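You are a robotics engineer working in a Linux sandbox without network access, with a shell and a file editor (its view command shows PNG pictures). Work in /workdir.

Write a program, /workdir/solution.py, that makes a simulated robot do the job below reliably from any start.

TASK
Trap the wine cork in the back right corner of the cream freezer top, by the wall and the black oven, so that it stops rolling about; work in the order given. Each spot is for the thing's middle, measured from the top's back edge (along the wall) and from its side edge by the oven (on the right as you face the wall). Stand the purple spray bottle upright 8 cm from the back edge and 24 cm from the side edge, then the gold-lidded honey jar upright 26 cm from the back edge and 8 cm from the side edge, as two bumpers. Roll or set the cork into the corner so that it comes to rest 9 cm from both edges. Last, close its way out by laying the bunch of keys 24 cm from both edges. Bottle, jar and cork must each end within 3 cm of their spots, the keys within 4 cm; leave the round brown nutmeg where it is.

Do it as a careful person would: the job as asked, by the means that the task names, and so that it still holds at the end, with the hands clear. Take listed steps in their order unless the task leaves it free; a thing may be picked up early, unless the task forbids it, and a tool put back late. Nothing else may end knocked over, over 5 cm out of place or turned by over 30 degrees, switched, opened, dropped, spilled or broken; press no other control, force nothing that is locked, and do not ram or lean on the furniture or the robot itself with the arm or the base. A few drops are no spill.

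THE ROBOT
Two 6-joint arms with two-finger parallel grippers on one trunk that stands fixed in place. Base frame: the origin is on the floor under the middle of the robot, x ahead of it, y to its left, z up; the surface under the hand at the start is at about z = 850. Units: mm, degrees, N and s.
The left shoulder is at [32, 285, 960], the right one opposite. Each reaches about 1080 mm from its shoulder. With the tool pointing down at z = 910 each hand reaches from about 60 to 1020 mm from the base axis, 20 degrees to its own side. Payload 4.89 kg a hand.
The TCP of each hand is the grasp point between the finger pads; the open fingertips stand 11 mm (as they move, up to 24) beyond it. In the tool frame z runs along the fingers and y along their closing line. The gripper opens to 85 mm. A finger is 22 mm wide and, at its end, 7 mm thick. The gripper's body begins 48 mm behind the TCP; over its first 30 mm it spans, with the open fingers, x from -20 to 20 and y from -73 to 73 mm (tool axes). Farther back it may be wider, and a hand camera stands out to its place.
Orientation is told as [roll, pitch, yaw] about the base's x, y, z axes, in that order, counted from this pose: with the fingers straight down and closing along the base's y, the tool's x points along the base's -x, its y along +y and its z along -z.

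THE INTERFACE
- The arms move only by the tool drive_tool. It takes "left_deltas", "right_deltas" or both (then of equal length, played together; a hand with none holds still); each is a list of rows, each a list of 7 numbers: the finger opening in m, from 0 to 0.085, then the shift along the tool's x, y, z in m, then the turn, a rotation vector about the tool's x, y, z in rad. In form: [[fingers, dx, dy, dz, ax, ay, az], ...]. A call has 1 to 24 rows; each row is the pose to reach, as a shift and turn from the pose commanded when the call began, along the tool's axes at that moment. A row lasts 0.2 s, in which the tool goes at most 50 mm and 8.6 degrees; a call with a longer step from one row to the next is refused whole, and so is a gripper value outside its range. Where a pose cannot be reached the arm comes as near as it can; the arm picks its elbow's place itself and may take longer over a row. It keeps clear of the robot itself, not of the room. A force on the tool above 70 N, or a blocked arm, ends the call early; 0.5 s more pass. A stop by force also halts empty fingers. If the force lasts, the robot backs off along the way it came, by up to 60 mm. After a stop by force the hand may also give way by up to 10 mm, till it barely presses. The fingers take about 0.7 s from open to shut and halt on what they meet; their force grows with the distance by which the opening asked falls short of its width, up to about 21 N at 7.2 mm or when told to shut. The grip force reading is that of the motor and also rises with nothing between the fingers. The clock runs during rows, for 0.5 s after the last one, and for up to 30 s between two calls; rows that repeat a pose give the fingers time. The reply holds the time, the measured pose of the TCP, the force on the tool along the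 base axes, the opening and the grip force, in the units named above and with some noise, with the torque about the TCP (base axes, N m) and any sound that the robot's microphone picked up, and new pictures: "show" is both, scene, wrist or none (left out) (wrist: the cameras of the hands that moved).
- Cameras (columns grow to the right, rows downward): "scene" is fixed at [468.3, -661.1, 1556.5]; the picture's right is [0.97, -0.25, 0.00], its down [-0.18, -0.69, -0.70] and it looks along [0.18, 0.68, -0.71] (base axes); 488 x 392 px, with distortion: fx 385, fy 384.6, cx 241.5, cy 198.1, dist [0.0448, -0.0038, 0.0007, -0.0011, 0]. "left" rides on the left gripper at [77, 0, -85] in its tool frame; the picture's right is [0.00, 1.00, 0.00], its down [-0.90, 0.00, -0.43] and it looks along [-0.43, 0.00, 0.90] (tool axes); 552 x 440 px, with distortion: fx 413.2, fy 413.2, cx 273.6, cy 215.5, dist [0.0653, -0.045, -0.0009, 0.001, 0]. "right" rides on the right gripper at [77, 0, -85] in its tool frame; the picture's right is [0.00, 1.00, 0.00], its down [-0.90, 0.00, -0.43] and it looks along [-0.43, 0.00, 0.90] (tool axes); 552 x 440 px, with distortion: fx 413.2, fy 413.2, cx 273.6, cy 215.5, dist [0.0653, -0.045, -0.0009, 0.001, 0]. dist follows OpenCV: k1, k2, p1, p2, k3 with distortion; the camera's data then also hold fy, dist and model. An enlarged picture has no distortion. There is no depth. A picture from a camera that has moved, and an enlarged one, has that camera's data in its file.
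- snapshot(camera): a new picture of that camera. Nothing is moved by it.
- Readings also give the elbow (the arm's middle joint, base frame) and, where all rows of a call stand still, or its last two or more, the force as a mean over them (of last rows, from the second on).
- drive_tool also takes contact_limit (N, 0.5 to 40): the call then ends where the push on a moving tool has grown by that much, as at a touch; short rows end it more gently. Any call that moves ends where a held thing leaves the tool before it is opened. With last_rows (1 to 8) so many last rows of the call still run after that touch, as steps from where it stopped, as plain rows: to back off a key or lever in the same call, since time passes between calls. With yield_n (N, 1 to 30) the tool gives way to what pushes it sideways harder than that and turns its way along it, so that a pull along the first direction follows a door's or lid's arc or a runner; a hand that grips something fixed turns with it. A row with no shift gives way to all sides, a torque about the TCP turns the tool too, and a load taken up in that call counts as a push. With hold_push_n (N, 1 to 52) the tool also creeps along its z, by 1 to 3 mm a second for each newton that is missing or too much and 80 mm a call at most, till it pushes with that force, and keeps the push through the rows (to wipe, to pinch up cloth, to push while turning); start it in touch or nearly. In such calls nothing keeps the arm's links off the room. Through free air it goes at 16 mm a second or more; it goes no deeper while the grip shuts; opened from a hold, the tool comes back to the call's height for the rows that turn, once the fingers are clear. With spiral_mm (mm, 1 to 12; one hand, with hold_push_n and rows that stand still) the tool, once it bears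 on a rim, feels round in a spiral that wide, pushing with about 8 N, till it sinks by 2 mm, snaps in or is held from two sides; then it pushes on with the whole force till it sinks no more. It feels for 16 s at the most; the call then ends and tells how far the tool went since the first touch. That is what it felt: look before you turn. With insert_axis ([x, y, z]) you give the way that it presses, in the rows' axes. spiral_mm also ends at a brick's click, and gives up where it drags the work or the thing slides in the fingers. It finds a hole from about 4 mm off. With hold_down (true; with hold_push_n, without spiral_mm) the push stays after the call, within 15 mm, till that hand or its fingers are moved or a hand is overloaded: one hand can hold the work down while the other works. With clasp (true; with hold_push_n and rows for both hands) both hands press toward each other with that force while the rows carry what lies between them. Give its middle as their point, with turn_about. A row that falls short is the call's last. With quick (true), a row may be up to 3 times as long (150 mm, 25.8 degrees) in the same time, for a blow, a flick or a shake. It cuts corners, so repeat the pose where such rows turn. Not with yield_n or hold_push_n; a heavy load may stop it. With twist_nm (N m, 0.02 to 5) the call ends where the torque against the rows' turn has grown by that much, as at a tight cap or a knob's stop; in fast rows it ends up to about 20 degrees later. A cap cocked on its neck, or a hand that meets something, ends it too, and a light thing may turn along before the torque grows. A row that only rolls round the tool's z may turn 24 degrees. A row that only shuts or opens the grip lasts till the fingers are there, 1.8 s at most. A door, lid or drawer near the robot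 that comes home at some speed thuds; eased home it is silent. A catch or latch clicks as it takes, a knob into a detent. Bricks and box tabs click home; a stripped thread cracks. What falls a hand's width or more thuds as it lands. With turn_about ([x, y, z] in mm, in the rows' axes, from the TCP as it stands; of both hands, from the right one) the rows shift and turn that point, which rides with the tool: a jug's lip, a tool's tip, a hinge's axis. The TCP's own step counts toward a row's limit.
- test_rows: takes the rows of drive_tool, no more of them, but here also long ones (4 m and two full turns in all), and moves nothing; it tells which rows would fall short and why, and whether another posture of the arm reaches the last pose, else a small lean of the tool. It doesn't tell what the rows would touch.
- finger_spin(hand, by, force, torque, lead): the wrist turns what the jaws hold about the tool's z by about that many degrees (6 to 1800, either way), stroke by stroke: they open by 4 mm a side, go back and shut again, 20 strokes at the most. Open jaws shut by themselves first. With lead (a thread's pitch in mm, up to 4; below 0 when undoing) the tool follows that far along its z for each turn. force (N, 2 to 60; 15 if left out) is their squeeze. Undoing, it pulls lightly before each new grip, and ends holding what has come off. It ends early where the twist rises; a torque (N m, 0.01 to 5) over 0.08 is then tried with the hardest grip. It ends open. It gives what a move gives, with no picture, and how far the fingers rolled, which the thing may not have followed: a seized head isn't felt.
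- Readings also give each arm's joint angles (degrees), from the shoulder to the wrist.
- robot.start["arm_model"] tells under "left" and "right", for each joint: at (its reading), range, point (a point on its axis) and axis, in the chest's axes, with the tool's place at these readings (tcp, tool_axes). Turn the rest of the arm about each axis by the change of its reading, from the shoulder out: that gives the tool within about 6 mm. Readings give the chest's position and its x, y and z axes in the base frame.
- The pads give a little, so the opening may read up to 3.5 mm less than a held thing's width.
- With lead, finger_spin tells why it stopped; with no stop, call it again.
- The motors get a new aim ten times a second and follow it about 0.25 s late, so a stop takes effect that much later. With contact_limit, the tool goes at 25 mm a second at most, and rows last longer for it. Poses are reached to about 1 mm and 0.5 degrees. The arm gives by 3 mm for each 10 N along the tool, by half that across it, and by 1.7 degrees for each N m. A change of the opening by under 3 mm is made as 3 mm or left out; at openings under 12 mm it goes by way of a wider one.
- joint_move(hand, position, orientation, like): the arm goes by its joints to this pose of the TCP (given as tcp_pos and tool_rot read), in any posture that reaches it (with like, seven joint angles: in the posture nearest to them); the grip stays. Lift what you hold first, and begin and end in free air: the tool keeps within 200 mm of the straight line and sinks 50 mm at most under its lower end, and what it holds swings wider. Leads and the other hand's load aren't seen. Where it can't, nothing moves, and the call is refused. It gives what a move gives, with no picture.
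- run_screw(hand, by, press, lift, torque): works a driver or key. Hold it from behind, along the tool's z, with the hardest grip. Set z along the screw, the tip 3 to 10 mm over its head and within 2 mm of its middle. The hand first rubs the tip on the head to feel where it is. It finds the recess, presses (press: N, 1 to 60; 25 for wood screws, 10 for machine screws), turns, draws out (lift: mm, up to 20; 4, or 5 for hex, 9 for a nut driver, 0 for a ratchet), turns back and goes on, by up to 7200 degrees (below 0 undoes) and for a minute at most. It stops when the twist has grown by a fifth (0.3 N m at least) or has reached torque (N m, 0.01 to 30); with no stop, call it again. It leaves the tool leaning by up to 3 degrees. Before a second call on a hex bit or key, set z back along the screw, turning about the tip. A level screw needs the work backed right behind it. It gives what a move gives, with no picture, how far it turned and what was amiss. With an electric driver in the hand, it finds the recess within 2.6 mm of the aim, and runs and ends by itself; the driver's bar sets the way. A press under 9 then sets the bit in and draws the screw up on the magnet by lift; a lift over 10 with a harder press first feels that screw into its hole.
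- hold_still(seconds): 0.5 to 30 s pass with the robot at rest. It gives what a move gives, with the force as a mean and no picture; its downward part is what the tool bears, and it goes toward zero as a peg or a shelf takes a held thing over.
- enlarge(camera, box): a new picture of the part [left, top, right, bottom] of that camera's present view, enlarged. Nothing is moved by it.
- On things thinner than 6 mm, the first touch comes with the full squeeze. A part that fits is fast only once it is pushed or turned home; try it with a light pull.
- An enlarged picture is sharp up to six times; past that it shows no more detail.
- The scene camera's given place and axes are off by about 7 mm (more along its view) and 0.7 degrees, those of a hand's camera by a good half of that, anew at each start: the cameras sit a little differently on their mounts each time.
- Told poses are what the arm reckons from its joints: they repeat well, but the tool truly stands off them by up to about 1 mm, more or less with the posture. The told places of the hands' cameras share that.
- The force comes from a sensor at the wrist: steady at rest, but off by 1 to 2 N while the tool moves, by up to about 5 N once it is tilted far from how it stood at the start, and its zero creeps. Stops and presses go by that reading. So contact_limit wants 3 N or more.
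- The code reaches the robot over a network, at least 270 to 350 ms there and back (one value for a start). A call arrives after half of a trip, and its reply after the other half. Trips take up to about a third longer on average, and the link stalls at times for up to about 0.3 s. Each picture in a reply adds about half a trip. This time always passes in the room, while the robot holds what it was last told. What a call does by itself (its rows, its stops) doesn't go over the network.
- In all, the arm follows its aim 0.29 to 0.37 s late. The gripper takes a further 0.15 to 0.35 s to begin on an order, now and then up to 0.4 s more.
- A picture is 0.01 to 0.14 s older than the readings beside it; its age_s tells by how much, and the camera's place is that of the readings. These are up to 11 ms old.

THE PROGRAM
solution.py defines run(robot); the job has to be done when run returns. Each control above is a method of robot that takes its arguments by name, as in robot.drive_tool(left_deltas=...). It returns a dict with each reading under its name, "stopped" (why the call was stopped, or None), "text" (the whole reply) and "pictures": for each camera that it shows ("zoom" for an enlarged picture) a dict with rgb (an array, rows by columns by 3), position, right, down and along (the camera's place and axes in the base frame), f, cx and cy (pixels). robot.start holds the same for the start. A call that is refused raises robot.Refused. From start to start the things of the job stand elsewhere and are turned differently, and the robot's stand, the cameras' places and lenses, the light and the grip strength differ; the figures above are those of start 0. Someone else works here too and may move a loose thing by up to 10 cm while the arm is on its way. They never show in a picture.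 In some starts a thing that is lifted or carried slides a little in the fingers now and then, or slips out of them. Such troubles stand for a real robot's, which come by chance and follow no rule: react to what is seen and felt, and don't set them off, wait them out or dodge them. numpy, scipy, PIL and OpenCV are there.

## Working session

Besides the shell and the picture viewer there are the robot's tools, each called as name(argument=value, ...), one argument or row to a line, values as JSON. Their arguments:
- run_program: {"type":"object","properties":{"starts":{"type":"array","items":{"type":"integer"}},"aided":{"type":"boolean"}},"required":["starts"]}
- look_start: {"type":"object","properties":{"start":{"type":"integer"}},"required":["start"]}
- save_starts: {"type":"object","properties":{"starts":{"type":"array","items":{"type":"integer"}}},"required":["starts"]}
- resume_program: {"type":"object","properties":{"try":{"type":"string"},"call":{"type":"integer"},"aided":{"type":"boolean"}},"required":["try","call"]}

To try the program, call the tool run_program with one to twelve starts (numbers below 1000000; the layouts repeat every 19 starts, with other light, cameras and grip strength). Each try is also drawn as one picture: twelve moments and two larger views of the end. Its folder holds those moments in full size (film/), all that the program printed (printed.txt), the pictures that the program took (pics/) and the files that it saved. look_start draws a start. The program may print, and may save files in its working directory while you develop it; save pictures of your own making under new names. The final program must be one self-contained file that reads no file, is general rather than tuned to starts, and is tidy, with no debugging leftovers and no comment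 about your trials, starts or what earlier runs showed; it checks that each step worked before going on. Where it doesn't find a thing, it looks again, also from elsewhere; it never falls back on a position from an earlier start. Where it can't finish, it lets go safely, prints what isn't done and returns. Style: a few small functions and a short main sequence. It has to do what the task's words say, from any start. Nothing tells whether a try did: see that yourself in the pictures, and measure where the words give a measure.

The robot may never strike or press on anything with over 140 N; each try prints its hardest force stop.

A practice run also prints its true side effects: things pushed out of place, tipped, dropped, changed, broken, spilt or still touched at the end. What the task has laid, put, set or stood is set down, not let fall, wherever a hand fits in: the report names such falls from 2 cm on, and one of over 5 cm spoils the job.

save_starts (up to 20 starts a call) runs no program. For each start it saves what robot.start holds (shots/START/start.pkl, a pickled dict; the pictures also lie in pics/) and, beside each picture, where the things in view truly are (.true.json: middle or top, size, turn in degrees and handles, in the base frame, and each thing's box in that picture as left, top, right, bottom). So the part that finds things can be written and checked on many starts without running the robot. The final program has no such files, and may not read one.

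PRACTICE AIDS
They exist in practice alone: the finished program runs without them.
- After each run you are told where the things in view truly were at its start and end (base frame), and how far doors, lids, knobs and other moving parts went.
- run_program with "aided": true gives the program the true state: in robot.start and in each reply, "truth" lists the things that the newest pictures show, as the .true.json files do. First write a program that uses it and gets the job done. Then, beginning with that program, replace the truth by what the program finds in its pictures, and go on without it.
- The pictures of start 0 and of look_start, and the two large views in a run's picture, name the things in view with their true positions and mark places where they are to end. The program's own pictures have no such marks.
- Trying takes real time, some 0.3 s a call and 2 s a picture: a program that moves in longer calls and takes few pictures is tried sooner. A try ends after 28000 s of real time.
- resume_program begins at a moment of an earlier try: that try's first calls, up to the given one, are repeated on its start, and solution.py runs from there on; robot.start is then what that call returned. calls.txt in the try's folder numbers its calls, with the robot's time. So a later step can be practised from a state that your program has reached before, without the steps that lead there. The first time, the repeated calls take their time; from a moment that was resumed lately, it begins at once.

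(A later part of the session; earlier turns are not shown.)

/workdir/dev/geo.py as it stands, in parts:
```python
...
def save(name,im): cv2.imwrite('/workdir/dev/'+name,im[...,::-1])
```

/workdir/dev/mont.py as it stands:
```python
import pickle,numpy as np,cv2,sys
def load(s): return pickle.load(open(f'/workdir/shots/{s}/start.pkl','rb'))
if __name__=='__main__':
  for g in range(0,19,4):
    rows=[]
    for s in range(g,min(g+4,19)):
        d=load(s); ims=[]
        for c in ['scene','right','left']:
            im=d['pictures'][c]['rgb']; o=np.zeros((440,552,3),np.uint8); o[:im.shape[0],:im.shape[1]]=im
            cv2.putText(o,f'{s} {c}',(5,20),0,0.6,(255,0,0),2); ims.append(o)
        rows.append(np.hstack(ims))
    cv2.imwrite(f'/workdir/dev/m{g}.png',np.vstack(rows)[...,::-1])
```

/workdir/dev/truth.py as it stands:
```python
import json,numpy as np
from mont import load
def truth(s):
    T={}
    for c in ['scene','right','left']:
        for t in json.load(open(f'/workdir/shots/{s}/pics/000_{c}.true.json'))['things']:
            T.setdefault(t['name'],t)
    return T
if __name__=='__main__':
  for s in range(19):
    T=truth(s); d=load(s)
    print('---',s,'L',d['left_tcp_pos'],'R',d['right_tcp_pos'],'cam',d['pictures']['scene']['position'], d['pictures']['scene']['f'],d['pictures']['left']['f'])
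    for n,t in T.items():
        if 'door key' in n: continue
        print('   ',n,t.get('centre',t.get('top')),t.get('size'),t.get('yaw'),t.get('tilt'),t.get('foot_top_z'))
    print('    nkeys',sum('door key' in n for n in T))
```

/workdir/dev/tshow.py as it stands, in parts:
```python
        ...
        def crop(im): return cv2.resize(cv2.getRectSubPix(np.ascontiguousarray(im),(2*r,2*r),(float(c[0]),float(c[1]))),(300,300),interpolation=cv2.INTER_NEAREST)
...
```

View /workdir/dev/a.png

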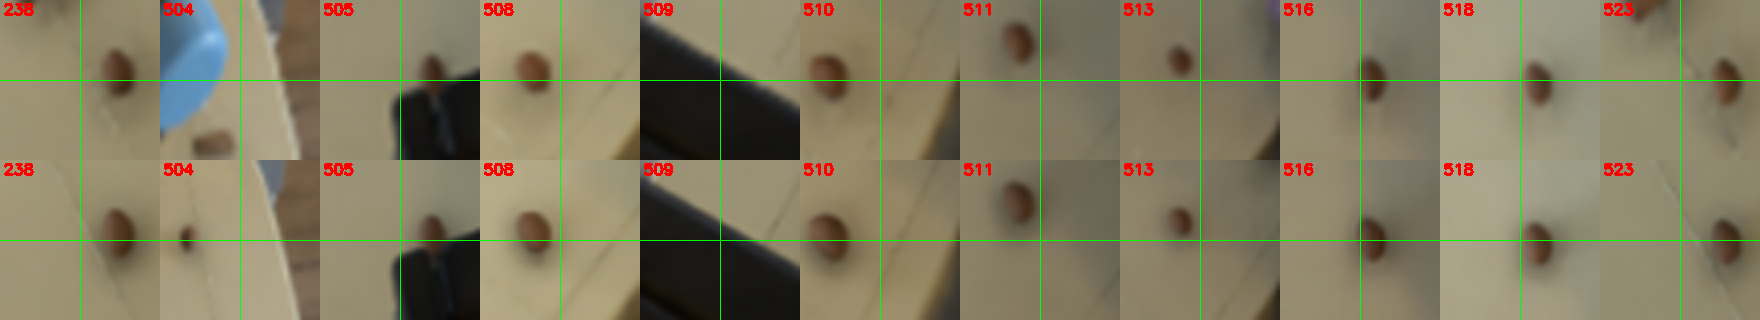

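```bash
cd /workdir/dev; cat > /tmp/nut2.py <<'E'
import json,sys,glob,numpy as np,cv2
sys.path.insert(0,'/workdir/dev')
from truth import truth
rows=[]
for run in sys.argv[1:]:
    s=int(run.split('start')[1]); P=np.array(truth(s%19)['nutmeg']['centre'],float); tiles=[]
    fs=sorted(glob.glob(f'/workdir/runs/{run}/pics/*_left.json')+glob.glob(f'/workdir/runs/{run}/pics/*_right.json'))
    for f in fs:
        d=json.load(open(f)); K=np.array([[d['f'],0,d['cx']],[0,d['fy'],d['cy']],[0,0,1]])
        L=(P-d['position'])@np.array([d['right'],d['down'],d['along']]).T
        if L[2]<50 or np.hypot(*L[:2])/L[2]>0.9: continue
        u,v=cv2.projectPoints(L[None],np.zeros(3),np.zeros(3),K,np.array(d['dist']))[0][0,0]
        if not(5<u<547 and 5<v<435): continue
        c=cv2.resize(cv2.getRectSubPix(cv2.imread(f[:-5]+'.png'),(80,80),(float(u),float(v))),(160,160))
        cv2.drawMarker(c,(80,80),(0,255,0),cv2.MARKER_CROSS,12); cv2.putText(c,f'{s} '+f.split('/')[-1][:-5],(3,14),0,0.5,(0,0,255),2); tiles.append(c)
    print(run,len(tiles),'last picture',fs[-1]); tiles=tiles[:2]+tiles[2:][-6:]
    rows.append(np.hstack(tiles+[0*tiles[0]]*(8-len(tiles))))
cv2.imwrite('/workdir/dev/a.png',np.vstack(rows))
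E
python3 /tmp/nut2.py 024_start504 024_start509; python3 - <<'E'
from PIL import Image
a=Image.open('/workdir/dev/a.png'); W=Image.new('RGB',(1280,320+800)); W.paste(a,(0,0))
for i,s in enumerate((504,509)): W.paste(Image.open(f'/workdir/runs/024_start{s}/film.png').crop((0,600,1280,1000)),(0,320+400*i))
W.save('/workdir/dev/a.png')
E
```

```text
024_start504 11 last picture /workdir/runs/024_start504/pics/154_left.json
024_start509 7 last picture /workdir/runs/024_start509/pics/148_left.json
```

View /workdir/dev/a.png

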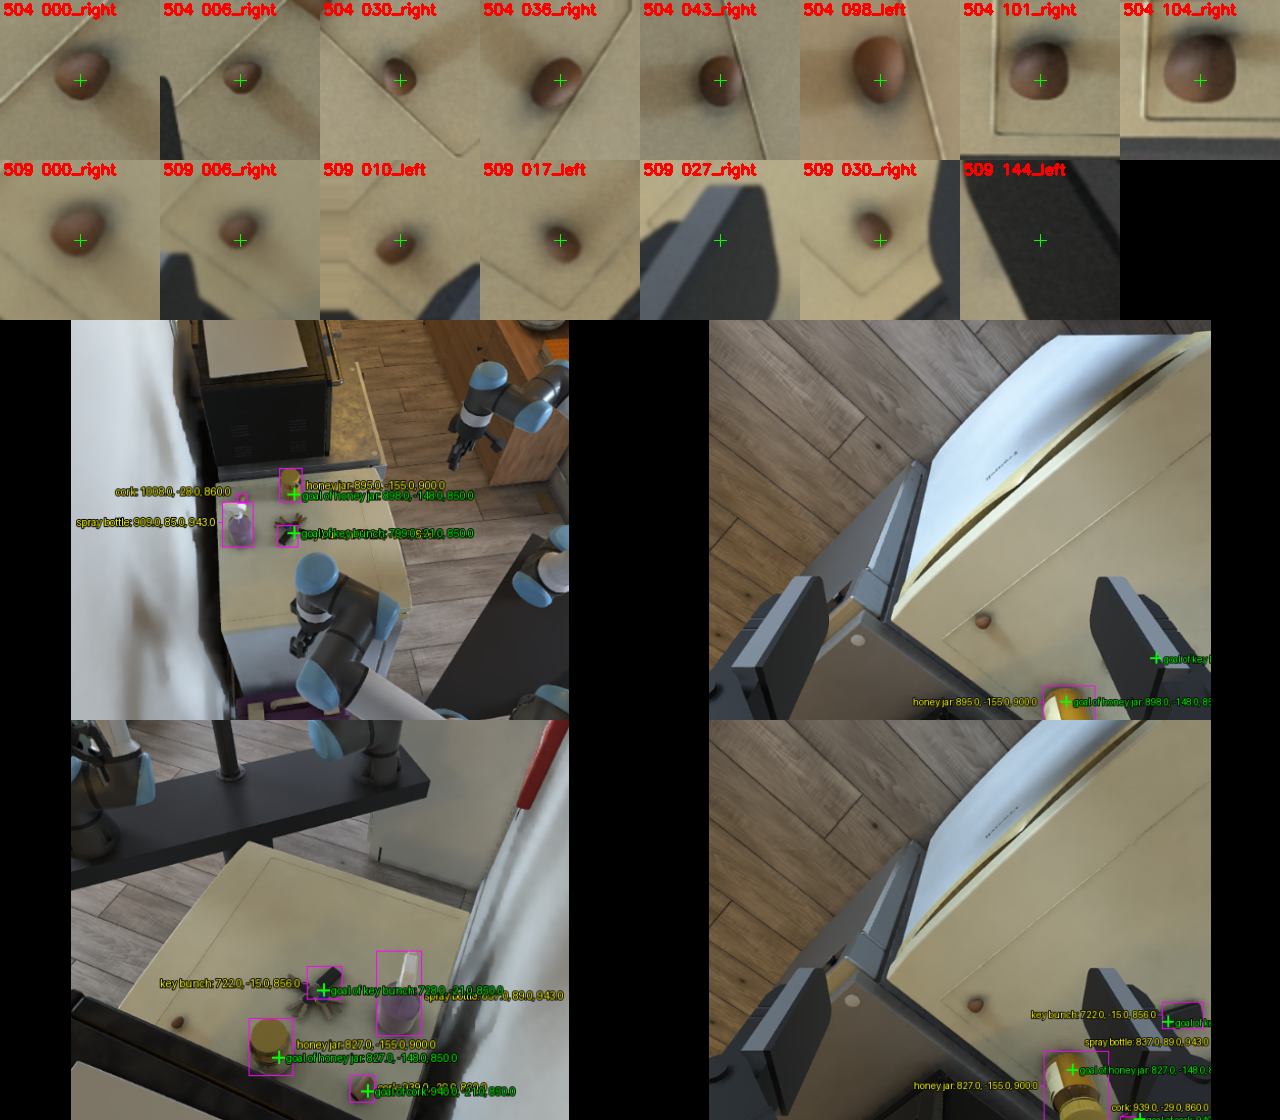

